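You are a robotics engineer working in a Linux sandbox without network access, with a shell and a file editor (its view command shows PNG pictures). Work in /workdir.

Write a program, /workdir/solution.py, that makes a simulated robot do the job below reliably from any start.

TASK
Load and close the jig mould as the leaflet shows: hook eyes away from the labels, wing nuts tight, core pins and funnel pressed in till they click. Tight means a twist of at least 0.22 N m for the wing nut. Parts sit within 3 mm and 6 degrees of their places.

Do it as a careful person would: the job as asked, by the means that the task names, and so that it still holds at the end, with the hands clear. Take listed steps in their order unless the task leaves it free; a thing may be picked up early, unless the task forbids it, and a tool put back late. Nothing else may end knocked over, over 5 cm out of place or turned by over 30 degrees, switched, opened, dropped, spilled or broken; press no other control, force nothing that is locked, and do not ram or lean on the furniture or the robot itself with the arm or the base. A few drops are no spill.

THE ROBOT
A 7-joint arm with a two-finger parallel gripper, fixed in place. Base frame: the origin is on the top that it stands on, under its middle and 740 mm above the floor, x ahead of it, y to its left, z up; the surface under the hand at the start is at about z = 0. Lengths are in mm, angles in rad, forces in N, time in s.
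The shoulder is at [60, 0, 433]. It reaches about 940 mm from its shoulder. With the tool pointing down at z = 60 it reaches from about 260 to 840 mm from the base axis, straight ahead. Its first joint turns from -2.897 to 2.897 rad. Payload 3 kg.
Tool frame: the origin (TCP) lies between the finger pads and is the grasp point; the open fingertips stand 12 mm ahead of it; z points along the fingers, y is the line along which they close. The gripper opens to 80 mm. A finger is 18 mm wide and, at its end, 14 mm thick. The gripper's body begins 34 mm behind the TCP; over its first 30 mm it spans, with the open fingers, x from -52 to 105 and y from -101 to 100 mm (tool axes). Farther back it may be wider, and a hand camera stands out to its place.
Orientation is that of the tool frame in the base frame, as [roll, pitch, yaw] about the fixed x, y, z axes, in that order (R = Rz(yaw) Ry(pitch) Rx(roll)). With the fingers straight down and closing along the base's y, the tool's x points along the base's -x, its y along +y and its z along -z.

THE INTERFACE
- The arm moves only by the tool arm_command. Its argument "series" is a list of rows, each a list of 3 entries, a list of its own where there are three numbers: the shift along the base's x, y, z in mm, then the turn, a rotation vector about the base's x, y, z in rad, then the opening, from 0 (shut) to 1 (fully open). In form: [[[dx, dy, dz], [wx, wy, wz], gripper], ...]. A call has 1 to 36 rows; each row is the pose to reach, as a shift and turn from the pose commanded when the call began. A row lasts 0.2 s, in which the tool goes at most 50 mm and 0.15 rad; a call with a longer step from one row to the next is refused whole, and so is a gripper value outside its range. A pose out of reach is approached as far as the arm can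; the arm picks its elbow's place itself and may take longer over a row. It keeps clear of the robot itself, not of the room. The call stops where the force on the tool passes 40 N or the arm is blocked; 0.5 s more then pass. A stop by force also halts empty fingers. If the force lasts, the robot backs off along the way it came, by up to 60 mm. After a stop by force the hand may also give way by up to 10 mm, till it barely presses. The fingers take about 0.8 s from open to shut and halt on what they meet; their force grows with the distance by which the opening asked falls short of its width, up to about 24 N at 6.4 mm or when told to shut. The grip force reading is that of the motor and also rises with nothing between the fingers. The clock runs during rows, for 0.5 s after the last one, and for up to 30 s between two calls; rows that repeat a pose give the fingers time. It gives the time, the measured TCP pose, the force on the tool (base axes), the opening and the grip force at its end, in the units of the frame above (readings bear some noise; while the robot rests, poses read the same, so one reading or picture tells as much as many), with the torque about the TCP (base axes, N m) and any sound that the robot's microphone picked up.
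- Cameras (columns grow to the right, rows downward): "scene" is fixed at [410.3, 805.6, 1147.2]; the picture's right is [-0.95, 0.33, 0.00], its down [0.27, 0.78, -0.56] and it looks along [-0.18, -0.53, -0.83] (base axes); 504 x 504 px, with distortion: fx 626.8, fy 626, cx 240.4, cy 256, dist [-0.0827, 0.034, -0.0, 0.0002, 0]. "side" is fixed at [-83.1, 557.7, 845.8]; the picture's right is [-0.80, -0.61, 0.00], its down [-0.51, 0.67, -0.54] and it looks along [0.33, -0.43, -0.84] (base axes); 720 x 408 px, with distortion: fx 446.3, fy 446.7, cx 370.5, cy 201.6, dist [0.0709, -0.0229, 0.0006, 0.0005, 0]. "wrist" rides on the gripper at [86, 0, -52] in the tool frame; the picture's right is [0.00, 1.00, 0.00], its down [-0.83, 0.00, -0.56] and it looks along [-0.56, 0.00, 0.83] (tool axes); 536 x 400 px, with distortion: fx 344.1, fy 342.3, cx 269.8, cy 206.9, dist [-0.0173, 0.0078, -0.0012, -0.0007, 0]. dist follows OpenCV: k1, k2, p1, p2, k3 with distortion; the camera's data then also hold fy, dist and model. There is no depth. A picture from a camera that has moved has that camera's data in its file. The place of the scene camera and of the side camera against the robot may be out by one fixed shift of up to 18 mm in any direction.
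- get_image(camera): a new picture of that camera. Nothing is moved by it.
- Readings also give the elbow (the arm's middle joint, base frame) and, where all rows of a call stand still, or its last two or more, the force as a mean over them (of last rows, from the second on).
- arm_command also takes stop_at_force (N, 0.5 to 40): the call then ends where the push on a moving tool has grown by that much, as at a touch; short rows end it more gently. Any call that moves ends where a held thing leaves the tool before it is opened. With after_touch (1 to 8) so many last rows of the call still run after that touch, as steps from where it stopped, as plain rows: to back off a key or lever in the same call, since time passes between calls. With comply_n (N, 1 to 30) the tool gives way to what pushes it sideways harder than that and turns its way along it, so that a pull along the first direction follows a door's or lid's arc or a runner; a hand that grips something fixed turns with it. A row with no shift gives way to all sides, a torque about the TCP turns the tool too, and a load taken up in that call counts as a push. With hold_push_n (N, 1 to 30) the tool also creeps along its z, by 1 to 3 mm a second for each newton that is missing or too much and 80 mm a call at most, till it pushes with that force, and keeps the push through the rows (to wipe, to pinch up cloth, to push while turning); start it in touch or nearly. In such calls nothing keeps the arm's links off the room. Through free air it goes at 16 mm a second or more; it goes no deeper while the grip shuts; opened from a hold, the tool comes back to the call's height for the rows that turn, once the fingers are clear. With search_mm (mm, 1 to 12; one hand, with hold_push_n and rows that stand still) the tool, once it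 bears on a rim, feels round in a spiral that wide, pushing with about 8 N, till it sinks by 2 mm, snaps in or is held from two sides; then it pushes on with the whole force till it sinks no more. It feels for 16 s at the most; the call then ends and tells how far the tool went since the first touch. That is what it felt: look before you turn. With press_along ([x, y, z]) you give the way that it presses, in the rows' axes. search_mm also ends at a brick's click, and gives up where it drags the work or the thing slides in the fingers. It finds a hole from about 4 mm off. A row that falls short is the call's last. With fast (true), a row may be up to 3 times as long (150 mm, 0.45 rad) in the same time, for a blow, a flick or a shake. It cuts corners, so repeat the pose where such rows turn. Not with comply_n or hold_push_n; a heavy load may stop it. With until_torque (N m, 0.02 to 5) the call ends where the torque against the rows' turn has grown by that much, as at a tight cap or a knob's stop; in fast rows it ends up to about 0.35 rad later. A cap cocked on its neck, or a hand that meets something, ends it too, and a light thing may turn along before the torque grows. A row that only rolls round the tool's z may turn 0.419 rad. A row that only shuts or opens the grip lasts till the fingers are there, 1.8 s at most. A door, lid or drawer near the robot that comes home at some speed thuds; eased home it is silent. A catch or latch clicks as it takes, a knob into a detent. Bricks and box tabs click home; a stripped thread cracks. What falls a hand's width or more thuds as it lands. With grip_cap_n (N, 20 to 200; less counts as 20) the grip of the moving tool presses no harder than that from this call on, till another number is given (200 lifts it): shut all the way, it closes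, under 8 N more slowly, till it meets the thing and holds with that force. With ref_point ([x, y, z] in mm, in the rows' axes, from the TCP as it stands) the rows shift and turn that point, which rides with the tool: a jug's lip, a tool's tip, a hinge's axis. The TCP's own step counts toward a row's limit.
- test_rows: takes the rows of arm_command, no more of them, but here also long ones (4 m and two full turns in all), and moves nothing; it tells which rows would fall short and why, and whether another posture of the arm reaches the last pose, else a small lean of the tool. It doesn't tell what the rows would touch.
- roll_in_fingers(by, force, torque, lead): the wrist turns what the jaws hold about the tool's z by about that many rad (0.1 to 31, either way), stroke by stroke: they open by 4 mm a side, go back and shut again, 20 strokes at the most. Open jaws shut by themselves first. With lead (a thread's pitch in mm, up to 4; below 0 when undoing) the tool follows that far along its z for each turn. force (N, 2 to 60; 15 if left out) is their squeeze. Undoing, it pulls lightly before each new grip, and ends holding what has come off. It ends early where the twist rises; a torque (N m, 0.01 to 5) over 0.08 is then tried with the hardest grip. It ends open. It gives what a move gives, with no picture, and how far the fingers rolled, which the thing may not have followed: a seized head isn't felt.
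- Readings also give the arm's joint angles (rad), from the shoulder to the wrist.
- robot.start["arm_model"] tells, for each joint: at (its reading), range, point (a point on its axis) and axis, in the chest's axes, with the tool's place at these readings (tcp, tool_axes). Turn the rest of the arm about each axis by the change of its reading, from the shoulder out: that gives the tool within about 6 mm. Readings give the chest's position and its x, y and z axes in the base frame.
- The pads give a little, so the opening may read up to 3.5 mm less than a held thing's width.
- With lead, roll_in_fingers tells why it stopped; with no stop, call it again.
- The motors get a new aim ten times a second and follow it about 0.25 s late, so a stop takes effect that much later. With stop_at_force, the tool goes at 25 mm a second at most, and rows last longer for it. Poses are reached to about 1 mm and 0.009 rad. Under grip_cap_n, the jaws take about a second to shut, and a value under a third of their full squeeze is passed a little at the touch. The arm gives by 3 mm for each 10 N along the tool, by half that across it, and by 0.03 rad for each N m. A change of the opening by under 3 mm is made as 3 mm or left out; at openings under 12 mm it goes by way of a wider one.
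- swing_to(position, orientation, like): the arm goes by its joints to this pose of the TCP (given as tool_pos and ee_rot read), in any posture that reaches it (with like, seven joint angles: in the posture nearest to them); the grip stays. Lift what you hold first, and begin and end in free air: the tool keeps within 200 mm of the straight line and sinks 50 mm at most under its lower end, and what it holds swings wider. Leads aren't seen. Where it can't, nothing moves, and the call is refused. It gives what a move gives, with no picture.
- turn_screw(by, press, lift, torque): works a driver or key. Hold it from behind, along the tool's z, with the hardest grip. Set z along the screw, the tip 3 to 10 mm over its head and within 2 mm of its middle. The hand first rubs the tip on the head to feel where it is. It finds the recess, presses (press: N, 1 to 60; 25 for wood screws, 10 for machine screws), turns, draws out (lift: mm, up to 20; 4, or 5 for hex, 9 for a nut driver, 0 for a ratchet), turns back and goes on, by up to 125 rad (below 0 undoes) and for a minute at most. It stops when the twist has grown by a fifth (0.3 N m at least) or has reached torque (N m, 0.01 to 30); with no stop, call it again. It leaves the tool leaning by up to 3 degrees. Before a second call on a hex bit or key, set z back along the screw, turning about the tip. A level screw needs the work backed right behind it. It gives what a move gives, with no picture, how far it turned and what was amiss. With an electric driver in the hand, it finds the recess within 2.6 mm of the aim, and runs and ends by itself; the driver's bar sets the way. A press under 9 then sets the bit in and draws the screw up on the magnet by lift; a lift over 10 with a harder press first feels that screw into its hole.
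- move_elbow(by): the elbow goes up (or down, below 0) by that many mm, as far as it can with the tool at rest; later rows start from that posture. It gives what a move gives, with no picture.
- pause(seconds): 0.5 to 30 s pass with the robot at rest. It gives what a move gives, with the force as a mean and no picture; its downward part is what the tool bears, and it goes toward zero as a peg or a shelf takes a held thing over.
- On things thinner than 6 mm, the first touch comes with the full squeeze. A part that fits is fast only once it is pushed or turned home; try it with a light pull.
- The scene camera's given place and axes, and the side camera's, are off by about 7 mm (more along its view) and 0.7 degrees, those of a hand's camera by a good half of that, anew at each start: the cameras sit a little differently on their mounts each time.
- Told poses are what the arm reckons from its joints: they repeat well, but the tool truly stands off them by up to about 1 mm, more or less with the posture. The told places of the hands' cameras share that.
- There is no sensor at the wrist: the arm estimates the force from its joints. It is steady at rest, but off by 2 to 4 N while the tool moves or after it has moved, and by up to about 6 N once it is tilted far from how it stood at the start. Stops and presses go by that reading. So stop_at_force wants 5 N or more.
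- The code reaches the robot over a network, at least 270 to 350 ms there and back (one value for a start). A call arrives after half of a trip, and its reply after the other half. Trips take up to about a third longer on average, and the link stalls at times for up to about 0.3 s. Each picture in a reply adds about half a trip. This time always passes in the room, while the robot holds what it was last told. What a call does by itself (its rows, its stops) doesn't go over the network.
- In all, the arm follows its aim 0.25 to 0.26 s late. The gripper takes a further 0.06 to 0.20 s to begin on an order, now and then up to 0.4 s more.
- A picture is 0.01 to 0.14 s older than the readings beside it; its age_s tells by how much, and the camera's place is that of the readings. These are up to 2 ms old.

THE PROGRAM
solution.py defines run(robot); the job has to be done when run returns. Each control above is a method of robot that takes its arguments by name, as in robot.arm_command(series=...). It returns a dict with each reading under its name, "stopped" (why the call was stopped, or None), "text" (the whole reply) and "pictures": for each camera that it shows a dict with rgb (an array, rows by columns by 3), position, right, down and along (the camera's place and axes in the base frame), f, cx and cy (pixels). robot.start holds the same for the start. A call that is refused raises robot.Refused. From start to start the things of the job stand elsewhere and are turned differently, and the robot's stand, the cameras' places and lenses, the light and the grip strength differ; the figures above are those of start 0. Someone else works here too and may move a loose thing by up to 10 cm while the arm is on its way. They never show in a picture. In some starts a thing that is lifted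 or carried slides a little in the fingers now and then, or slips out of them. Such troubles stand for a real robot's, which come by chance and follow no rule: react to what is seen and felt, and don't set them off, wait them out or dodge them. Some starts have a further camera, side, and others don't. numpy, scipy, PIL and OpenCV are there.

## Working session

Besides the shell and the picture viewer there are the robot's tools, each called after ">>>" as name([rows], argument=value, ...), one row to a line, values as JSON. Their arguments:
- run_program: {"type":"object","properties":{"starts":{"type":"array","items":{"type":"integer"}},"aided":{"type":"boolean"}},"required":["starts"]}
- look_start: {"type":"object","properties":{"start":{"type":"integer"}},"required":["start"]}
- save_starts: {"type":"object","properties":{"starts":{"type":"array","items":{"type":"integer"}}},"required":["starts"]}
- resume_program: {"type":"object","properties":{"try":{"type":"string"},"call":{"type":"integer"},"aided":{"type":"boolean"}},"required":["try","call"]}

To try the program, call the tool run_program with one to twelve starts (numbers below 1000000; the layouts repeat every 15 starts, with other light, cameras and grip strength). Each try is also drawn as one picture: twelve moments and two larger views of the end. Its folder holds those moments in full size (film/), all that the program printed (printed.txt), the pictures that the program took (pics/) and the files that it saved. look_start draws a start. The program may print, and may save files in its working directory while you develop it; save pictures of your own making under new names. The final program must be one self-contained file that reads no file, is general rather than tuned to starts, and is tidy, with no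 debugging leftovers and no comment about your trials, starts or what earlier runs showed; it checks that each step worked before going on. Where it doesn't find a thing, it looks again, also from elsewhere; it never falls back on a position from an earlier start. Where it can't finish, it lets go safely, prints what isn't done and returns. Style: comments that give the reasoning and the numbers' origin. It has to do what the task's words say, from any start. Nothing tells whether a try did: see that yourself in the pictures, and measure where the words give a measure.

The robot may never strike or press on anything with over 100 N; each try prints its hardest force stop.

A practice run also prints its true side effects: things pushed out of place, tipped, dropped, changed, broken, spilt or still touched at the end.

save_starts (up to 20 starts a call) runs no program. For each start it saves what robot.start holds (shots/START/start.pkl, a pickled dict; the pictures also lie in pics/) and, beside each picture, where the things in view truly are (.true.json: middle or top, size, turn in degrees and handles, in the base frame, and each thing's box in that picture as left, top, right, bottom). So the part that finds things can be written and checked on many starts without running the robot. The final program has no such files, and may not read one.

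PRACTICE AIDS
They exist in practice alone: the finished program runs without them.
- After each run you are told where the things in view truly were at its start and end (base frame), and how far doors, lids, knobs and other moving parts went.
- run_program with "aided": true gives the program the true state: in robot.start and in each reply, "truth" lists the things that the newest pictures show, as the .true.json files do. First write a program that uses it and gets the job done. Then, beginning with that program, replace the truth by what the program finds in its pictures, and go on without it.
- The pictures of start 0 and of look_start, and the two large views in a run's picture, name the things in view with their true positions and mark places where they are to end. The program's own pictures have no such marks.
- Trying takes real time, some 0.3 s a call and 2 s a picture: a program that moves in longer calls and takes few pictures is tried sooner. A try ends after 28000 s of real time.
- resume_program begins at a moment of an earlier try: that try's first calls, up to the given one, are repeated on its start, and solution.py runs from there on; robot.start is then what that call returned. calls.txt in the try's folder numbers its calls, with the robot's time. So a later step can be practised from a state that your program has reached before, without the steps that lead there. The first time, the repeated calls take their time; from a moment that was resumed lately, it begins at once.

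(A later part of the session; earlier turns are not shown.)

```bash
cd /workdir && cat src/f_hands.py
```

```text
# ----------------------------------------------------------------------------------------------
# Picking up and bringing to the mould
# ----------------------------------------------------------------------------------------------

GIVE = 3.7  # by so much the pads' give may lessen the reading of a width


class Grip:
    """The hand's pose on a part, the opening to come with, and the width that a good hold reads."""

    def __init__(self, place, opening, width, cost=0.0, may_swivel=False):
        self.place, self.opening, self.width, self.cost = place, opening, width, cost
        self.least = 0.3 if may_swivel else max(0.3, width - GIVE)

    def way(self, thing):
        """The hand's poses on its way to the thing: at the carrying height, 40 mm off, and there."""
        there = thing.place @ self.place
        near = there @ pose(z=-40)
        return raised(near), near, there


def tips_at(x, y, z, yaw, lean):
    """The tool pose that has the fingertips at that point; the more they lean, the more it is their lower corner."""
    aside = np.clip(13 * lean, -9, 9)
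    return hand(x, y, z + (9 - abs(aside)) * abs(np.sin(lean)), yaw, lean) @ pose(aside, 0, -12)


def all_round(z, opening, width):
    return [Grip(tips_at(0, 0, z, yaw, lean), opening, width, 1.5 * abs(lean))
            for yaw in np.arange(0, 2 * PI, PI / 8) for lean in LEANS]


# On the table the camera limits the lean one way, and the box on the hand's back the other.
LEANS = (0, 0.3, -0.35, 0.55, 0.84)
ACROSS = (-PI / 2, PI / 2)  # the fingers close along the part's x
# The fingertips reach 12 mm past the TCP; these heights leave them 2 mm or more above what lies beneath.
GRIPS = {
    INSERT: [Grip(hand(0, y, 23.5, yaw, lean), 48, 31.5, cost + 1.5 * abs(lean)) for yaw in ACROSS
             for y, cost in ((-14, 0), (-26, 0.15), (25, 0.15), (32, 0.4)) for lean in (0, -0.2, 0.2, -0.4)]
    + [Grip(hand(0, 0, 23.5, yaw, lean), 80, 71.5, 0.8 + 1.5 * abs(lean)) for yaw in (0, PI) for lean in (0, -0.2, -0.4)],
    HOOK: [Grip(hand(-9, 7.5, 10.2, yaw), 16, 1.2) for yaw in ACROSS],  # by its shank, over the rack's channel
    DOWEL: all_round(25, 30, 11.2),
    COVER: [Grip(hand(0, BOSS_Y, 25, yaw), 56, 31.7) for yaw in ACROSS],
    WASHER: all_round(2.5, 40, 20.6),
    # Up to 0.5 rad off its wings the pads still hold the nut by its hub.
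    NUT: [Grip(hand(0, 0, 14.5, yaw + aside), 34, 15.2, abs(aside) / 2) for yaw in (0, PI) for aside in (0, -0.42, 0.42)]
    + [Grip(hand(0, 0, 14.5, yaw), 54, 37.2, 0.6) for yaw in ACROSS],
    PIN: all_round(2.5, 28, 12.8),
    FUNNEL: all_round(5, 46, 29.6),
}


# Where a part that lies anyhow can be pinched: spot, closing line (None for any round its axis), opening, width.
PINCHES = {
    INSERT: [((0, y, 9), (1, 0, 0), 48, 31.5) for y in (-20, 26)] + [((0, 0, 9), (0, 1, 0), 80, 71.5)]
    + [((0, y, 9), (0, 0, 1), 34, 17.5) for y in (-26, 26)],
    HOOK: [((-9, y, 1.1), (1, 0, 0), 16, 1.2) for y in (7.5, 3.5, 11.5)],
    DOWEL: [((0, 0, 35), None, 30, 11.2)],
    COVER: [],
    WASHER: [((0, 0, 4), None, 40, 20.6)],
    NUT: [((0, 0, 14), (1, 0, 0), 54, 37.2)],
    PIN: [((0, 0, 10), None, 28, 12.8)],
    FUNNEL: [((0, 0, 13), None, 46, 29.6)],
}


def tips_height(thing, z):
    """How low the fingertips go to take a fallen part at that height.

    A hook's wire is so thin that they have to go down till they touch what it lies on.
    """
    return z - 3.5 if thing.shape is HOOK else max(z - 8, thing.shape.foot(thing.place) + 1.5)


def pinches(thing, leans=LEANS):
    """Grips from above with a level closing line, however the part lies."""
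    place, grips = thing.place, []
    for spot, closing, opening, width in PINCHES[thing.shape]:
        x, y, z = apply(place, spot)
        z = tips_height(thing, z)
        if closing:
            lines = [place[:3, :3] @ closing]
        else:
            lines = [unit(np.cross(place[:3, 2], (0, 0, 1)))] if tilt_of(place) > 0.3 else circle(0, 0, 0, 1, 8, 0, PI)[:, :3]
        grips += [Grip(inverse(place) @ tips_at(x, y, z, np.arctan2(-line[0], line[1]) + half, lean), opening, width, 0.2 + abs(lean))
                  for line in lines if abs(line[2]) < 0.4 for half in (0, PI) for lean in leans]
    return grips


def snatches(thing):
    """Grips from any side and off the middle, to get a part out of a corner."""
    back, grips = inverse(thing.place), []
    points = apply(thing.place, thing.shape.contours(apply(back, thing.middle + (0, 0, 1e3)))[:, :3])
    along = np.linalg.svd(points[:, :2] - points[:, :2].mean(0))[2][0]
    for aside in np.arange(0, 2 * PI, PI / 8):
        frame = pose(*thing.middle[:2], 0, np.arctan2(along[1], along[0]) + aside)
        x, y, z = apply(inverse(frame), points).T
        for at in np.arange(-24, 25, 4):
            # The fingers are 18 mm wide. They must overlap the part by 3 mm, and pass all that is near them.
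            held, passed = np.abs(x - at) < 6, np.abs(x - at) < 11
            if held.sum() > 2 and np.ptp(y[passed]) < 74:
                low, high = y[passed].min(), y[passed].max()
                height = tips_height(thing, (z[held].min() + z[held].max()) / 2)
                grips += [Grip(back @ frame @ tips_at(at, (low + high) / 2, height, 0, lean), min(80, high - low + 8), high - low,
                               0.03 * abs(at) + 0.4 * abs(np.sin(2 * aside)) + abs(lean), True) for lean in LEANS[:4]]
    return grips


def right_way_up(thing):
    """Whether it can go to its seat as it lies. A pin that lies on its side can: the hand leans one way to
    pick it up and the other to put it in."""
    return thing.place[2, 2] > (-0.4 if thing.shape in IN_HOLES else 0.7)


def seating_grips(thing):
    """The grips in which a part can be put into its seat."""
    if not right_way_up(thing):
        return []
    if thing.shape is HOOK and thing.fallen:
        return pinches(thing)
    if thing.place[2, 2] > 0.7:
        return GRIPS[thing.shape]
    return [grip for grip in pinches(thing) if grip.place[2, 2] < -0.3]


def rolling(thing):
    """Grips in which a part that is not the right way up can be rolled towards that, and by how much.

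    From one end of the leans to the other is 68 degrees, and the part drops the rest of a quarter turn.
    A hook has no side to rest on, so it is tipped past the upright, with the hand high enough for that.
    """
    first, last = (0.79, -0.95) if thing.shape is HOOK else (-0.35, 0.84)
    return [grip for grip in pinches(thing, [first]) if not right_way_up(thing) and
            (thing.place @ grip.place @ turn([0, last - first, 0]) @ inverse(grip.place))[2, 2] > thing.place[2, 2] + 0.4], last - first


def touches(spots):
    """Ways to rest the shut fingertips, or one of the open ones, on one of these spots."""
    ways = []
    for spot, yaw, lean, aside in itertools.product(spots, np.arange(0, 2 * PI, PI / 8), (0, -0.3, 0.3, -0.5, 0.6), (0, -47, 47)):
        place = hand(*spot, yaw, lean) @ pose(7 * np.sign(lean), aside, -12)
        ways.append(Grip(place, 80 * bool(aside), 0, 0.5 * bool(aside) + 1.5 * abs(lean) + 0.004 * np.hypot(*spot[:2])))
    return ways


# The heavy mould slides out from between the pads unless one of them is behind the boss that it is drawn by.
TOWS = [Grip(hand(0, BOSS_Y, 27, yaw + aside), 56, 31.7, 2 * abs(aside)) for yaw in (0, PI)
        for aside in np.arange(-1.05, 1.1, 0.15)]
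TOUCHES = {INSERT: touches(dots((-10, 0, 10), (-26, 26), 18)), RACK: touches(dots(np.arange(-72, 73, 24), (-19,), 18)),
           WASHER: touches([(0, 0, 8)])}
ANY_TURN = (DOWEL, WASHER, NUT, PIN, FUNNEL)  # these may go to their seats turned in any way


def awkwardness(place):
    """The wrist is at ease with the camera towards the robot, but near the column with it outwards."""
    radius, azimuth, _, yaw = to_polar(place)[:4]
    return 0.12 * abs(wrapped(yaw - azimuth - PI * (radius < 300)))


class Hands:
    """Chooses grips, picks parts up and brings them over their seats."""

    def __init__(self, arm, bench):
        self.arm, self.bench, self.known_reach = arm, bench, {}
        self.mishaps = []  # the hand's poses in grips that came to nothing
        self.grip = self.origin = None  # how the load is held, and where it was taken from

    def in_reach(self, place):
        """Whether the arm's model finds a way down to the pose."""
        key = tuple(np.round(to_polar(place) / (15, 0.06, 15, 0.1, 0.1, 0.1)))
        if key not in self.known_reach:
            self.known_reach[key] = bool(self.arm.routes(self.arm.place, self.arm.joints, raised(place), [place], lambda path: True))
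        return self.known_reach[key]

    def crowding(self, thing, grip, slack=0.0):
        """A cost for how closely the hand would pass other things on its way to the grip."""
        # A fallen part may lie on other things, which the fingertips are then free to touch.
        solids = np.vstack([HAND, finger_boxes(grip.opening, 6.5 if thing.fallen else 12)])
        solids = np.vstack([moved(place, solids) for place in between(grip.way(thing)[0], grip.way(thing)[1:], 20)])
        room = gap(solids, self.bench.obstacles(thing))
        if room + slack < (1.5 if thing.fallen else 2.5) or lowest(thing.place @ grip.place, HAND) + slack < 4:
            return np.inf
        return 0.03 * max(0, 12 - room) + 0.06 * max(0, 20 - gap(solids, self.bench.strangers))

    def seat_options(self, shape, seat, grip):
        """The seat, turned in the ways that are open to the part in this grip, the easiest first."""
        seats, solids, obstacles = [seat], HAND, self.bench.obstacles()
        if shape in ANY_TURN:
            seats = [spun(seat, yaw - yaw_of(seat @ grip)) for yaw in np.arange(0, 2 * PI, PI / 6)]
            solids = np.vstack([HAND, finger_boxes(2 * shape.rounds[0, 2] + 12, 5)])
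        options = []
        for option in seats:
            there = self.bench.mould.place @ option @ grip
            way = np.vstack([moved(there, HAND), *(moved(shifted(there, z=up), solids) for up in (12, 30, 50))])
            if lowest(there, HAND) > 4 and gap(way, obstacles) > 3:
                options.append((awkwardness(there) + 0.5 * abs(np.cos(yaw_of(option @ grip))), option, there))
        return sorted(options, key=lambda option: option[0])

    def plans(self, things, seat=None, grips=None):
        """The (thing, grip) that can be picked up and, if a seat is given, put there: the best first."""
        ways = []
        for thing in things:
            for grip in seating_grips(thing) if grips is None else grips:
                there = thing.place @ grip.place
                mishaps = sum(np.abs((there - mishap)[:3] * (20, 20, 20, 1)).max() < 4 for mishap in self.mishaps)
                ways.append((grip.cost + awkwardness(there) + 0.7 * mishaps, thing, grip))
        ways.sort(key=lambda way: way[0])
        for first in range(0, len(ways), 48):  # the rest is dear to work out, so the most promising go first
            plans = []
            for cost, thing, grip in ways[first:first + 48]:
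                cost += self.crowding(thing, grip)
                if cost < np.inf:
                    options = [(0, None, None)] if seat is None else self.seat_options(thing.shape, seat, grip.place)
                    plans += [(cost + options[0][0], thing, grip, options)] if options else []
            for _, thing, grip, options in sorted(plans, key=lambda plan: plan[0]):
                if self.in_reach(thing.place @ grip.place) and any(there is None or self.in_reach(there) for _, _, there in options):
                    yield thing, grip

    def come_over(self, plans, shift=(0, 0)):
        """Go above the first of the plans that the arm can follow; None if there is none."""
        self.arm.rise(CARRY)
        for thing, grip in itertools.islice(plans, 40):
            high, near, there = grip.way(thing)
            with contextlib.suppress(NoWay):
                self.bench.travel(high, [near, there, shifted(there, *shift)])
                return thing, grip
        return None

    def stand_over(self, point, depth):
        """An upright pose at the point from which the hand can go so far down, and up again.

        Close to the column the arm may have to take another posture for it.
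        """
        arm = self.arm
        overs = [hand(*point, yaw_of(arm.place) + half) for half in (0, PI)]
        if arm.reaches([at_height(overs[0], arm.height), shifted(overs[0], z=-depth), shifted(overs[0], z=25)]):
            return overs[0]
        arm.rise(CARRY)
        for over in overs:
            with contextlib.suppress(NoWay):
                self.bench.travel(at_height(over, CARRY), [shifted(over, z=-depth)])
                return over
        raise Trouble("the hand cannot stand over the part")

    def make_room(self, thing, parts, seat):
        """Slide a thing by the shortest free way to where the parts (itself, or those on it) can be taken."""
        bench, group = self.bench, [thing, *(part for part in parts if part is not thing)]
        places, others = [member.place for member in group], bench.obstacles(*group)
        least = min(4, gap(moved(thing.place, thing.shape.boxes), others) - 0.5)
        for (room, cost), reach, angle in itertools.product(((20, 0.2), (8, 0.5)), range(30, 151, 20), np.arange(0, 2 * PI, PI / 8)):
            shift = reach * np.array([np.cos(angle), np.sin(angle)])
            way = [moved(shifted(thing.place, *shift * share), thing.shape.boxes) for share in np.arange(0.125, 1.1, 0.125)]
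            if gap(np.vstack(way), others) < least or gap(way[-1], np.vstack([others, bench.strangers])) < 15:
                continue
            for member, place in zip(group, places):
                member.place = shifted(place, *shift)
            roomy = all(any(gap(moved(part.place @ grip.place, HAND), others) > room
                            for _, grip in self.plans([part], seat, [grip for grip in GRIPS[part.shape] if grip.cost < cost]))
                        for part in parts)
            for member, place in zip(group, places):
                member.place = place
            if roomy and self.slide(thing, shift, group[1:]):
                return
        raise NoWay(f"no room can be made round the {thing.name}")

    def slide(self, thing, shift, riders=()):
        """Draw a thing along the table under a fingertip. Tells whether the hand had a way to do so."""
        arm, bench = self.arm, self.bench
        others = bench.obstacles(thing, *riders)

        def free(touch):
            solids = moved(thing.place @ touch.place, np.vstack([HAND, finger_boxes(touch.opening)]))
            return all(gap(moved(pose(*np.multiply(shift, share)), solids), others) > 2.5 for share in np.arange(0, 1.1, 0.125))

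        ways = sorted(TOUCHES[thing.shape], key=lambda touch: touch.cost + awkwardness(thing.place @ touch.place))
        plan = self.come_over(((thing, touch) for touch in ways if free(touch) and self.crowding(thing, touch) < np.inf), shift)
        if plan is None:
            return False
        bench.follow(thing, riders, 8)
        _, near, there = plan[1].way(thing)
        arm.grip(plan[1].opening)
        arm.go(at_height(near, arm.height), near, there @ pose(z=-8), step=20)
        arm.feel(there @ pose(z=6))
        start = arm.place
        # The pads hold better than the table does; the push is kept above the error of its reading.
        arm.press(9, 3)
        for goal in between(start, [shifted(start, *shift)], 16):
            if arm.height < start[2, 3] - 5:  # the fingertip is slipping off
                break
            arm.press(9, 0, between(arm.place, [at_height(goal, arm.height)], 4))
        arm.ease()
        for member in (thing, *riders):
            member.place = shifted(member.place, *(arm.place - start)[:2, 3])
        arm.go(arm.place @ pose(z=-40), step=15)
        arm.rise(CARRY)
        bench.follow(thing, riders, 30)
        return True

    def pick(self, thing, grip):
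        """From above the thing: look twice, since it may have been moved, and take it."""
        arm, bench = self.arm, self.bench
        arm.grip(grip.opening)
        self.mishaps.append(thing.place @ grip.place)  # till the part is in its seat
        try:
            for _ in range(2):
                if not bench.measure(thing) or self.crowding(thing, grip, 1.2) == np.inf:
                    raise Lost(f"the {thing.name} is not where it was")
                _, near, there = grip.way(thing)
                if arm.height > near[2, 3] + 10:
                    arm.go(at_height(near, arm.height), near, step=25)
            self.close_on(thing, grip, near, there)
        except Lost as trouble:
            if not thing.fallen:
                raise
            bench.refute(thing)
            raise Trouble(trouble)
        # The pads centre and square the part across themselves; along them it stays as it lay.
        x, _, z = (inverse(arm.place) @ there)[:3, 3]
        bench.held, bench.in_hand, self.grip, self.origin = thing, pose(x, 0, z) @ inverse(grip.place), grip, thing.place
        thing.parted = None
        arm.rise(arm.height + 15, step=5)  # pins and dowels are drawn out of holes
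        arm.rise(CARRY)

    def close_on(self, thing, grip, near, there):
        arm = self.arm
        arm.trim(near)
        goal = shifted(arm.place, *(there - near)[:2, 3], there[2, 3] - arm.height)
        # The force reading swings in a quick move, so a stop counts only if it comes again in a slow one.
        arm.feel(goal @ pose(z=-8), step=3, force=7)
        if arm.feel(goal, step=1) and distance(arm.place, goal) > (4.5 if thing.fallen else 2):
            arm.go(near, step=15)
            raise Lost(f"the fingers touched something on their way to the {thing.name}")
        if not grip.least < arm.grip(0) < grip.width + 2.5:
            arm.grip(grip.opening)
            arm.go(near, step=15)
            raise Lost(f"the fingers did not close on the {thing.name}")

    def holds(self):
        return self.bench.held is not None and self.arm.width > max(0.3, self.grip.least - GIVE)

    def check_hold(self, view):
        thing = self.bench.held
        if not self.holds() or self.bench.measure_held(view) < 0.3:
            raise Trouble(f"the {thing.name} is no longer in the fingers as it was")

    def bring(self, seat, hover):
        """Hold the load `hover` mm over its seat, as measured in pictures that show both."""
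        arm, bench = self.arm, self.bench
        for _, seat, there in self.seat_options(bench.held.shape, seat, inverse(bench.in_hand)):
            with contextlib.suppress(NoWay):
                bench.travel(raised(there), [there])
                break
        else:
            raise NoWay(f"no way to the seat of the {bench.held.name}")
        self.align(seat, hover)
        return seat

    def align(self, seat, hover):
        arm, bench = self.arm, self.bench
        for _ in range(5):
            view = bench.look()
            self.check_hold(view)
            # A camera that looks nearly level cannot measure the mould, and the cover may hide it.
            if view.camera[2, 2] < -0.5 and not bench.measure_mould(view) and bench.held.shape is not COVER:
                raise Lost("the mould is not where it was")
            goal = shifted(bench.mould.place @ seat, z=hover) @ inverse(bench.in_hand)
            if gap(moved(shifted(goal, z=-hover), HAND), bench.obstacles()) < 1:
                raise Trouble(f"the {bench.held.name} has turned in the fingers")
            settled = distance(arm.place, goal) < 2 and np.linalg.norm(turn_between(arm.place, goal)) < 0.03
            if arm.height > goal[2, 3] + 8:
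                arm.go(at_height(goal, arm.height), shifted(goal, z=3), step=20)
            if arm.trim(goal) and settled:
                arm.trim(goal)
            if settled:
                return
        raise Trouble(f"the {bench.held.name} does not keep still in the fingers")

    def above(self, seat):
        """How far the load still is above its seat."""
        return (self.arm.place @ self.bench.in_hand - self.bench.mould.place @ seat)[2, 3]

    def set_down(self, place):
        """Set the load down in that pose, which may be in a hole of the holder."""
        arm, bench, thing = self.arm, self.bench, self.bench.held
        there = place @ inverse(bench.in_hand)
        bench.travel(raised(there), [there])
        arm.go(shifted(there, z=16), step=20)
        arm.trim(shifted(there, z=16))
        arm.lower(there[2, 3] - 2, step=1.2)
        if thing.shape in IN_HOLES and not thing.fallen and arm.height > there[2, 3] + 4:
            arm.press(10, 5, search_mm=4)
        thing.place, bench.held = place, None
        arm.grip(self.grip.opening)
        arm.go(arm.place @ pose(z=-40), step=15)
        if thing.fallen or not bench.measure(thing, 5):
            bench.lose(thing)

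    def put_back(self):
        """Take the load back to where it was; a part that had fallen goes to a free spot instead."""
        arm, bench = self.arm, self.bench
        arm.ease()
        arm.rise(arm.height + 15, step=5)
        arm.rise(CARRY)
        bench.measure_held(bench.look())
        if not bench.held.fallen:
            with contextlib.suppress(NoWay):
                return self.set_down(self.origin)
        self.set_aside(0, lambda: True)

    def set_aside(self, roll, will_do):
        """Set the load down on a free spot as it lay, but rolled by so much, and if possible so that `will_do` holds."""
        bench, thing = self.bench, self.bench.held
        thing.fallen = True
        tool = self.origin @ self.grip.place @ turn([0, roll, 0])
        height = tool[2, 3] - min(thing.shape.foot(tool @ bench.in_hand), lowest(tool, finger_boxes(0)), lowest(tool, HAND) - 7)
        others = np.vstack([bench.obstacles(), bench.strangers])
        tools = [spun(shifted(tool, *np.array((x, y, height)) - tool[:3, 3]), yaw) for x, y in bench.free_spots()
                 for yaw in np.arange(0, 2 * PI, PI / 4)]
        # Room on both sides of the spot leaves the choice from which of them to take the part up again.
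        rooms = [min(gap(moved(spun(there, half), HAND), others) for half in (0, PI)) for there in tools]
        tools = [there for _, there in sorted(zip(rooms, tools), key=lambda way: awkwardness(way[1]) - 0.02 * min(way[0], 40))
                 if gap(moved(there, HAND), others) > 8 and self.in_reach(there)][:24]
        for strict, there in itertools.product((True, False), tools):
            thing.place = there @ bench.in_hand
            if not strict or will_do():
                with contextlib.suppress(NoWay):
                    return self.set_down(thing.place)
        raise NoWay(f"no free spot for the {thing.name}")

    def rearrange(self, thing, seat):
        """Roll a part over, or else move it to where it is better to get at. Tells whether there was a way to."""
        def goes_on():
            return any(self.plans([thing], seat)) or any(self.plans([thing], grips=rolling(thing)[0]))

        for grips, roll in (rolling(thing), (seating_grips(thing) + pinches(thing), 0), (snatches(thing), 0)):
            plan = self.come_over(self.plans([thing], grips=grips))
            if plan:
                self.pick(*plan)
                self.set_aside(roll, lambda: roll or goes_on())
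                return True
        return False

    def draw_mould(self, goal, near_enough):
        """Slide the covered mould along the table, by the cover's boss, till its middle is at the goal."""
        arm, bench = self.arm, self.bench
        cover = bench.seated("cover")[0]
        for _ in range(5):
            shift = goal - bench.mould.place[:2, 3]
            if np.hypot(*shift) < near_enough:
                return
            for shift in np.outer((1, 0.8, 0.6), shift):
                tows = [tow for tow in TOWS if gap(moved(shifted(cover.place @ tow.place, *shift), HAND), STAND) > 3]
                plan = self.come_over(self.plans([cover], grips=tows), shift)
                if plan:
                    break
            else:
                raise NoWay("no way to the cover's boss")
            arm.grip(plan[1].opening)
            if not bench.measure_mould(bench.look()):
                raise Lost("the mould is not where it was")
            _, near, there = plan[1].way(cover)
            arm.go(near, step=20)
            self.close_on(cover, plan[1], near, there)
            # The arm and the pads give by about 6 mm before the mould follows.
            arm.command(between(arm.place, [shifted(arm.place, *shift + 6 * unit(shift))], 4))
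            bench.move_mould(shifted(bench.mould.place, *shift))
            arm.grip(70)
            arm.rise(CARRY)
            if not bench.measure_mould(bench.look(), 40):
                raise Lost("the mould has not followed the hand")
        raise Trouble("the mould cannot be slid along the table")

    def let_go(self, seat, more):
        """Open by so much more than the part's width and leave it in the mould."""
        thing, self.bench.held = self.bench.held, None
        self.bench.seat(thing, seat)
        self.arm.ease()
        self.arm.grip(self.grip.width + more)
        self.arm.rise(self.arm.height + 25, step=12)
```

```bash
cd /workdir && cat src/g_job.py
```

```text
# ----------------------------------------------------------------------------------------------
# The job
# ----------------------------------------------------------------------------------------------

# Heights of the parts' origins once they are seated.
INSERT_Z, HOOK_Z, DOWEL_Z, COVER_Z, TOP_Z, NUT_Z, FUNNEL_Z = 18, 33.6, 14, 36.2, 46.2, 54.2, 67.5
PITCH = 1.25  # of the M8 studs
TRIES = 8  # for each step
PARTS = {"cover": 1, **{tint + " insert": 1 for tint in INSERT_TINTS},
         "funnel": 1, "core pin": 4, "wing nut": 2, "washer": 2, "hook": 4, "dowel": 2}
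# How far a part is still above its seat when it begins to enter its hole, or goes onto its stud.
ENTRY = {INSERT: 8, HOOK: 3.5, DOWEL: 12, COVER: 17, WASHER: 17, NUT: 11, PIN: 9, FUNNEL: 12}


class Job:
    def __init__(self, robot):
        self.arm = Arm(robot)
        self.bench = Bench(robot, self.arm)
        self.hands = Hands(self.arm, self.bench)
        self.tints = None
        self.ways = {INSERT: (self.put_insert, self.settle_insert), HOOK: (self.put_hook, self.confirm),
                     DOWEL: (self.put_dowel, self.settle_dowel), COVER: (self.put_cover, self.settle_cover),
                     WASHER: (self.put_washer, self.confirm), NUT: (self.put_nut, None),
                     PIN: (self.put_snap, self.settle_snap), FUNNEL: (self.put_snap, self.settle_snap)}

    def survey(self):
        self.arm.grip(80)
        self.bench.survey({name: count - len(self.bench.seated(name)) for name, count in PARTS.items()})

    def read_labels(self):
        """The inserts' tints in the order of the pockets: each goes to the label of its hue."""
        bench = self.bench
        grey = np.array(TINTS["grey"][:2])
        hues = np.zeros((len(POCKETS), 2))
        for view in bench.views:
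            for k, x in enumerate(POCKETS):
                colour = view.colour(apply(bench.mould.place, dots(x + np.arange(-15, 16, 3), LABEL_Y + np.array([-3.5, 3.5]), 26)))
                hues[k] += 0 if colour is None else chroma(colour) - bench.wood - grey
        return max(itertools.permutations(INSERT_TINTS),
                   key=lambda order: np.sum(unit(hues) * unit([TINTS[tint][:2] - grey for tint in order])))

    def persist(self, method, *arguments):
        """Do a step. Where it goes wrong: put the load down, look round if something has moved, and begin it again."""
        trouble = None
        for _ in range(TRIES):
            try:
                if trouble:
                    print(f"Trying again: {trouble}.")
                    self.empty_hand()
                if isinstance(trouble, Lost):
                    self.survey()
                return method(*arguments)
            except (Trouble, self.arm.robot.Refused) as error:
                trouble = error
        raise Trouble(trouble)

    def empty_hand(self):
        arm, bench = self.arm, self.bench
        if bench.held:
            arm.grip(0)
            if self.hands.holds():
                self.hands.put_back()
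            else:
                bench.lose(bench.held)
        arm.ease()
        if arm.width > arm.opening + 0.3:
            arm.grip(arm.width + 6)
        arm.rise(CARRY)

    def choose(self, name, seat):
        """A part for the seat and a grip on it, with the hand above it; no grip if it has fallen into the seat."""
        bench, hands = self.bench, self.hands
        for _ in range(7):
            parts = bench.loose(name)
            if not parts:
                raise Lost(f"no {name} is in sight")
            parts = [part for part in parts if part.fallen][:1] or parts  # it may lie in the way
            first = parts[0]
            if first.astray:
                bench.find_again(first, seat)
                if self.lies_in(first, seat):
                    return first, None
            plan = hands.come_over(hands.plans(parts, seat))
            if plan:
                return plan
            if first.shape is HOOK and not first.fallen:
                hands.make_room(bench.loose("rack")[0], parts, seat)
            elif first.shape is INSERT and not first.fallen or not hands.rearrange(first, seat):
                if first.shape not in TOUCHES or first.shape.foot(first.place) > 2 or first.place[2, 2] < 0.95:
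                    break
                hands.make_room(first, [first], seat)
        if first.fallen:
            bench.refute(first)
        raise NoWay(f"no way to the {name}")

    def lies_in(self, thing, seat):
        """Whether a part that was let fall has found its way in, so that a push will do. That is tried twice."""
        off = inverse(self.bench.mould.place @ seat) @ thing.place
        thing.trials += 1
        return (thing.shape is not NUT and thing.trials < 3 and np.hypot(*off[:2, 3]) < 2.8 and off[2, 2] > 0.98
                and off[2, 3] < ENTRY[thing.shape] - 1.5 and (thing.shape in ANY_TURN or abs(yaw_of(off)) < 0.09))

    def install(self, name, seat):
        """Fetch a part, put it in, and settle and check it there."""
        thing, grip = self.choose(name, seat)
        put_in, settle_in = self.ways[thing.shape]
        if grip:
            self.hands.pick(thing, grip)
            self.arm.clicked, thing.trials = False, 0
        try:
            if grip:
                put_in(thing, seat)
            else:
                self.bench.seat(thing, seat)
                self.bench.travel_over(thing)
            if settle_in:
                settle_in(thing)
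        except Trouble:
            if thing.seat is not None:
                self.bench.lose(thing)
            raise
        self.hands.mishaps.clear()

    def sink(self, thing, seat):
        """Lower the load till it bears. If that is on the rim, feel for the way in."""
        arm, hands = self.arm, self.hands
        arm.lower(arm.height - hands.above(seat) - 3, 1.3)
        if hands.above(seat) > ENTRY[thing.shape] - 1.5:
            arm.press(14, 5, search_mm=3)

    def push_home(self, thing, spot, opening, force):
        """Press on a spot of a seated part with the fingertips, unless it stands on the rim. Gives how far it is proud."""
        arm, entry = self.arm, ENTRY[thing.shape]
        top = apply(thing.place, spot)
        arm.rise(top[2] + 12 + entry + 4)
        arm.grip(opening)
        over = self.hands.stand_over(top + (0, 0, 12 + entry + 4), entry + 4)
        arm.go(at_height(over, arm.height), over, step=15)
        arm.lower(top[2] + 12 - 3, step=1.3)
        if arm.height - 12 - top[2] < entry - 1.5:
            arm.bear_down(force, 7)
        proud = arm.height - 12 - top[2]
        arm.ease()
        arm.rise(arm.height + 25, step=12)
        return proud

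    def inspect(self, thing):
        """Look at a part in the mould. Gives its pose in its seat's frame, or None if it is not there."""
        arm, bench = self.arm, self.bench
        arm.rise(thing.place[2, 3] + thing.shape.top + 45)
        arm.grip(70)
        view = bench.look(without=thing)
        bench.measure_mould(view)
        twist = 0.2 * bool(KINDS[thing.name].period)
        fits = [view.locate(thing.shape, thing.place, reach, twist, [2, 2, 0.5, 0.01, 0.01, twist / 4]) for reach in (1, 5)]
        # A wire fits nearly as well one width aside, so a place further off has to fit better.
        place, support = max(fits, key=lambda fit: fit[1] - 0.025 * distance(fit[0], thing.place))
        return inverse(thing.place) @ place if support > 0.4 else None

    def confirm(self, thing):
        """The seats leave a part 2 mm of play at most; the camera's error adds about 1 mm."""
        off = self.inspect(thing)
        if off is None or np.linalg.norm(off[:3, 3]) > 3.1 or abs(yaw_of(off)) > 0.1:
            raise Trouble(f"the {thing.name} does not lie in its place")
        return off

    def put_insert(self, thing, seat):
        arm, bench = self.arm, self.bench
        self.hands.bring(seat, 13)
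        self.sink(thing, seat)
        if self.hands.above(seat) > 6.5:
            raise Trouble("the insert does not go into its pocket")
        arm.press(12, 4)
        self.hands.check_hold(bench.look())
        along = thing.place[:3, 1]
        if abs(along[2]) > 0.04:  # one end has met the rim and tipped it between the pads: draw that end off
            arm.press(8, 0, between(arm.place, [shifted(arm.place, *-2.5 * np.sign(along[2]) * along[:2])], 1))
        self.hands.let_go(seat, 3.2)  # no wider: the next insert is only 16 mm away

    def settle_insert(self, thing):
        """It sits so tightly that it may stick askew, so both its ends are pressed."""
        for allowed in (0.8, 1.5):
            if max(self.push_home(thing, (0, y, 18), 12, 28) for y in (24, -24)) < allowed:
                break
        else:
            raise Trouble("the insert does not go down")
        thing.seat = thing.seat @ pose(*self.confirm(thing)[:2, 3])

    def put_hook(self, thing, seat):
        # The fingertips land on the insert's rim, and the hook drops the last 4 mm into its recess.
        self.hands.bring(seat, 9)
        self.arm.lower(self.arm.height - 9)
        self.hands.let_go(seat, 11)

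    def put_dowel(self, thing, seat):
        seat = self.hands.bring(seat, 16)
        self.sink(thing, seat)
        self.arm.bear_down(20, 8)
        if self.hands.above(seat) > 9:
            raise Trouble("the dowel does not go into its hole")
        self.hands.let_go(seat, 9)

    def settle_dowel(self, thing):
        if abs(self.push_home(thing, (0, 0, 40), 0, 30)) > 1.5:
            raise Trouble("the dowel does not go down")

    def put_cover(self, thing, seat):
        self.hands.bring(seat, 31)
        self.arm.lower(self.arm.height - 34, force=7)
        self.arm.press(8, 8, comply_n=2)
        if self.hands.above(seat) > 15:
            raise Trouble("the cover does not go over the dowels")
        self.hands.let_go(seat, 16)

    def settle_cover(self, thing):
        if self.push_home(thing, (0, BOSS_Y, 31), 8, 20) > 1.8:
            raise Trouble("the cover does not go down")
        self.confirm(thing)

    def put_washer(self, thing, seat):
        seat = self.hands.bring(seat, 21)
        self.sink(thing, seat)
        if self.hands.above(seat) > 14:
            raise Trouble("the washer does not go onto its stud")
        self.hands.let_go(seat, 12)

    def put_nut(self, thing, seat):
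        arm = self.arm
        seat = self.hands.bring(seat, 13)
        self.sink(thing, seat)
        arm.press(10, 4)
        low, _ = self.wrist_range()
        self.twist(max(low, -1.0), 0.1)
        # A nut on its thread cannot be lifted.
        if not arm.lower(arm.height + 7, force=7) or not self.hands.holds():
            raise Trouble("the wing nut does not take the thread")
        self.bench.seat(thing, inverse(self.bench.mould.place) @ arm.place @ self.bench.in_hand)
        self.bench.held = None
        arm.grip(50)

    def put_snap(self, thing, seat):
        arm, hands, entry = self.arm, self.hands, ENTRY[thing.shape]
        seat = hands.bring(seat, entry + 4)
        arm.lower(arm.height - entry - 7)
        arm.press(20, 5, search_mm=4)
        arm.press(18, 4)
        if hands.above(seat) > (3 if arm.clicked else entry - 1.5):
            raise Trouble(f"the {thing.name} does not go into its hole")
        hands.let_go(seat, 12)

    def settle_snap(self, thing):
        """If it has not clicked in the fingers, or was let fall into its hole, the fingertips press it on."""
        for force in (28, 30):
            if not self.arm.clicked or thing.trials:
                proud = self.push_home(thing, (0, 0, thing.shape.top), 12 if thing.shape is FUNNEL else 0, force)
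                if self.arm.clicked and abs(proud) < 3:
                    return
        if not self.arm.clicked or thing.trials:
            raise Trouble(f"the {thing.name} did not click home")

    # --- screwing the wing nuts down

    def wrist_range(self):
        """How far the hand can turn on the spot, clockwise (below 0) and the other way."""
        arm, ends = self.arm, []
        obstacles = self.bench.obstacles()[len(STAND):]  # the robot itself is its controller's care
        for way in (-1, 1):
            angle = 0.0
            while abs(angle) < PI and gap(moved(spun(arm.place, angle + 0.1 * way), HAND), obstacles) > 8 \
                    and arm.chain.follow(arm.joints, [spun(arm.place, (angle + 0.1 * way) * k / 4) for k in (1, 2, 3, 4)])[1][0] < 0.8:
                angle += 0.1 * way
            good, bad = 0.0, angle + 0.1 * way
            while abs(bad - good) > 0.11:
                if arm.reaches([spun(arm.place, angle / 2), spun(arm.place, angle + 0.06 * way)]):
                    good = angle
                else:
                    bad = angle
                angle = (good + bad) / 2
            ends.append(good)
        return ends

    def twist(self, angle, step, **options):
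        count = int(np.ceil(abs(angle) / step)) or 1
        return self.arm.command([spun(self.arm.place, angle * k / count) for k in range(1, count + 1)], **options)

    def seat_nut(self, nut, z, yaw):
        mould = self.bench.mould.place
        nut.seat = pose(ENDS[int(nut.seat[0, 3] > 0)], STUD_Y, z - mould[2, 3], yaw - yaw_of(mould))
        nut.place = mould @ nut.seat

    def measure_nut(self, nut):
        """With the open hand round it: the nut's height over its washer; its pose is updated."""
        bench = self.bench
        view = bench.look(without=nut)
        bench.measure_mould(view)
        down = bench.mould.place @ pose(ENDS[int(nut.seat[0, 3] > 0)], STUD_Y, NUT_Z)
        guesses = []
        for yaw in np.arange(0, PI, 0.1):
            places = np.array([down @ pose(0, 0, z, yaw) for z in np.arange(-1.5, 10, 0.7)])
            edges = view.visible_edges(NUT, places[6])
            scores = view.agreement(edges, places, 1.5) * len(edges)
            guesses.append((scores.max(), places[scores.argmax()]))
        guesses = sorted(guesses, key=lambda guess: -guess[0])[:6]
        fits = [view.fit(NUT, guess, [0.3, 0.3, 2, 0, 0, 0.1]) for _, guess in guesses]
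        place, support = max(fits, key=lambda fit: (fit[1] - 0.2) * len(view.visible_edges(NUT, fit[0])))
        if support > 0.3:  # otherwise it is where the last stroke has left it
            self.seat_nut(nut, place[2, 3], yaw_of(place))
        return nut.seat[2, 3] - NUT_Z

    def go_to_nut(self, nut):
        """Stand round the nut with open fingers, at a height that holds its hub all the way down."""
        arm, bench = self.arm, self.bench
        if np.hypot(*(arm.place - nut.place)[:2, 3]) > 5:
            arm.rise(CARRY)
            arm.grip(50)
            for _, _, there in self.hands.seat_options(NUT, pose(*nut.seat[:2, 3], NUT_Z), hand(0, 0, 16, 0)):
                with contextlib.suppress(NoWay):
                    bench.travel(at_height(there, CARRY), [there])
                    break
            else:
                raise NoWay("no way to the wing nut")
            bench.measure_mould(bench.look())
        over = hand(*nut.place[:2, 3], arm.height, yaw_of(arm.place))
        arm.trim(over)
        if arm.lower(bench.mould.place[2, 3] + NUT_Z + 16, step=4, force=7):
            raise Trouble("the fingers touched something by the wing nut")

    def take_nut(self, nut, low, high, every):
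        """Turn the open hand back, square to the wings, and shut it. Gives how far it can then turn on.

        The pads hold the hub `every` half turn and the wings' tips in between.
        """
        arm = self.arm
        now = (low + high) / 2 + wrapped(yaw_of(arm.place) - (low + high) / 2)
        start = min(high, high + 0.3 - (high + 0.3 - yaw_of(nut.place)) % every)  # 0.3 rad off they still square it
        self.twist(start - now, 0.4)
        arm.trim(hand(*nut.place[:2, 3], self.bench.mould.place[2, 3] + NUT_Z + 16, yaw_of(arm.place)))
        if arm.grip(0) < 8:
            raise Trouble("the wing nut is not on its stud")
        return start - low

    def leave_nut(self, nut, first_yaw):
        """Open the hand after a stroke. Gives the twist that it bore: the reading's error stays while the arm rests."""
        arm = self.arm
        turned = (first_yaw - yaw_of(arm.place) + 0.3) % (2 * PI) - 0.3
        self.seat_nut(nut, nut.place[2, 3] - turned * PITCH / (2 * PI), yaw_of(arm.place) + PI / 2 * (arm.width > 26))
        twist = arm.reading["torque"][2]
        arm.grip(50)
        return twist - arm.reading["torque"][2]

    def screw(self, end, tight):
        """Screw the nut on that stud down, till it is tight or only till it is 1.2 mm over its washer."""
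        nut = min(self.bench.seated("wing nut"), key=lambda nut: abs(nut.seat[0, 3] - end))
        self.go_to_nut(nut)
        low, high = yaw_of(self.arm.place) + np.array(self.wrist_range())
        if high - low < 1.7:
            raise Trouble("no room to turn the wing nut")
        resisted = False
        for _ in range(20):
            over = self.measure_nut(nut)
            due = (over - (0.2 if tight else 1.2)) * 2 * PI / PITCH
            if due < 1.5 or (resisted and over < 2):
                break
            resisted = self.run_down(nut, due, low, high)
        else:
            raise Trouble("the wing nut does not go down")
        if tight:
            self.tighten(nut, low, high)

    def run_down(self, nut, due, low, high):
        """Turn the nut by that angle in up to four strokes. Tells whether it began to resist."""
        for _ in range(4):
            angle, first_yaw = min(self.take_nut(nut, low, high, PI / 2), due, 5), yaw_of(self.arm.place)
            resisted = self.twist(-angle, 0.3, until_torque=0.45)
            self.leave_nut(nut, first_yaw)
            due -= angle
            if due < 0.6 or resisted:
                break
        return resisted

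    def tighten(self, nut, low, high):
        """Turn till the twist rises, then on in small steps: a stop takes the load off, so it is read between them.

        The twist is read to about 0.08 N m, so 0.45 leaves a wide margin over the 0.22 that are asked.
        At over 1 N m the whole mould would turn on the table.
        """
        arm = self.arm
        for _ in range(12):
            room = self.take_nut(nut, low, high, PI if high - low > 4 else PI / 2)
            first_yaw, slack = yaw_of(arm.place), arm.reading["torque"][2]
            if self.twist(-min(room - 0.3, 3.5), 0.1, until_torque=0.4):
                while arm.reading["torque"][2] - slack < 0.7 and (first_yaw - yaw_of(arm.place) + 0.3) % (2 * PI) < room + 0.25:
                    if self.twist(-0.08, 0.08) or "out of reach" in arm.reading["text"]:
                        break
            borne = self.leave_nut(nut, first_yaw)
            if self.measure_nut(nut) < 1.5 and borne > 0.45:
                return
        raise Trouble("the wing nut does not get tight")

    # --- the steps

    def find_parts(self):
        self.survey()
        self.tints = self.read_labels()

    def load_insert(self, pocket):
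        self.install(self.tints[pocket] + " insert", pose(POCKETS[pocket], 0, INSERT_Z))

    def load_hook(self, pocket):
        insert = self.bench.seated(self.tints[pocket] + " insert")[0]
        self.install("hook", insert.seat @ pose(-0.3, -3, HOOK_Z - INSERT_Z))

    def check_hook(self, pocket):
        """A part that fell may have knocked a hook out, and the cover will hide that."""
        bench = self.bench
        hooks = [hook for hook in bench.seated("hook") if abs(hook.seat[0, 3] - POCKETS[pocket]) < 10]
        if hooks and any(thing.fallen for thing in bench.seated("hook") + bench.seated("dowel")):
            bench.travel_over(hooks[0])
            try:
                self.confirm(hooks[0])
            except Trouble:
                bench.lose(hooks.pop())
        if not hooks:
            self.load_hook(pocket)

    def put_rack_back(self):
        for rack in self.bench.loose("rack"):
            for _ in range(3):
                if distance(rack.place, rack.home) > 20:
                    self.hands.slide(rack, (rack.home - rack.place)[:2, 3])
            if distance(rack.place, rack.home) > 40:
                raise Trouble("the rack does not go back to its place")

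    def draw_mould_out(self):
        """The hand can turn right round a stud only from about 230 mm off the arm's axis. The cover has left room behind."""
        bench, mould = self.bench, self.bench.mould
        others = np.vstack([bench.obstacles(mould, *bench.seated()), bench.strangers])
        least, place = min(4, gap(moved(mould.place, BASE.boxes), others) - 0.5), mould.place
        while min(to_polar(place @ pose(x, STUD_Y))[0] for x in ENDS) < 233 and distance(place, mould.place) < 100:
            if gap(moved(place @ pose(y=5), BASE.boxes), others) < least:
                break
            place = place @ pose(y=5)
        self.hands.draw_mould(place[:2, 3], 7)

    def put_mould_back(self):
        self.hands.draw_mould(self.bench.mould.home[:2, 3], 30)

    def steps(self):
        """The job in the leaflet's order, as (name, method, arguments)."""
        install = self.install
        return [("finding the parts", self.find_parts),
                *[(f"insert {k + 1}", self.load_insert, k) for k in range(4)],
                *[(f"hook {k + 1}", self.load_hook, k) for k in range(4)],
                ("putting the hooks' rack back", self.put_rack_back),
                *[(f"dowel {k + 1}", install, "dowel", pose(x, DOWEL_Y, DOWEL_Z)) for k, x in enumerate(ENDS)],
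                *[(f"checking hook {k + 1}", self.check_hook, k) for k in range(4)],
                ("the cover", install, "cover", pose(z=COVER_Z)),
                ("drawing the mould out", self.draw_mould_out),
                *[(f"washer {k + 1}", install, "washer", pose(x, STUD_Y, TOP_Z)) for k, x in enumerate(ENDS)],
                ("wing nut 1", install, "wing nut", pose(ENDS[0], STUD_Y, NUT_Z)),
                # The studs stand outside the inserts that carry the cover, so one tight nut alone would tip it.
                ("running wing nut 1 down", self.screw, ENDS[0], False),
                ("wing nut 2", install, "wing nut", pose(ENDS[1], STUD_Y, NUT_Z)),
                ("tightening wing nut 2", self.screw, ENDS[1], True),
                ("tightening wing nut 1", self.screw, ENDS[0], True),
                ("checking wing nut 2", self.screw, ENDS[1], True),
                ("putting the mould back", self.put_mould_back),
                *[(f"core pin {k + 1}", install, "core pin", pose(x + PIN_X, PIN_Y, TOP_Z)) for k, x in enumerate(POCKETS)],
                ("the funnel", install, "funnel", pose(0, BOSS_Y, FUNNEL_Z)),
                ("clearing the hand", self.bench.climb)]

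    def give_up(self):
        """Leave nothing in the hand: if the load cannot go back, it is set down where it is."""
        arm = self.arm
        try:
            self.empty_hand()
            self.bench.climb()
        except (Trouble, arm.robot.Refused):
            if self.hands.holds():
                arm.lower(12)
                arm.grip(arm.width + 10)
                arm.command(between(arm.place, [shifted(arm.place, z=50)], 15))


def run(robot):
    job, undone = Job(robot), []
    steps = job.steps()
    for number, (name, method, *arguments) in enumerate(steps):
        try:
            job.persist(method, *arguments)
        except Trouble as trouble:
            print(f"Gave up on {name}: {trouble}.")
            if method in (job.put_rack_back, job.draw_mould_out, job.put_mould_back):  # the rest may go without these
                undone.append(name)
                continue
            undone += [step[0] for step in steps[number:]]
            job.give_up()
            break
    print(f"Not done: {', '.join(undone)}." if undone else "The mould is loaded and closed.")
```

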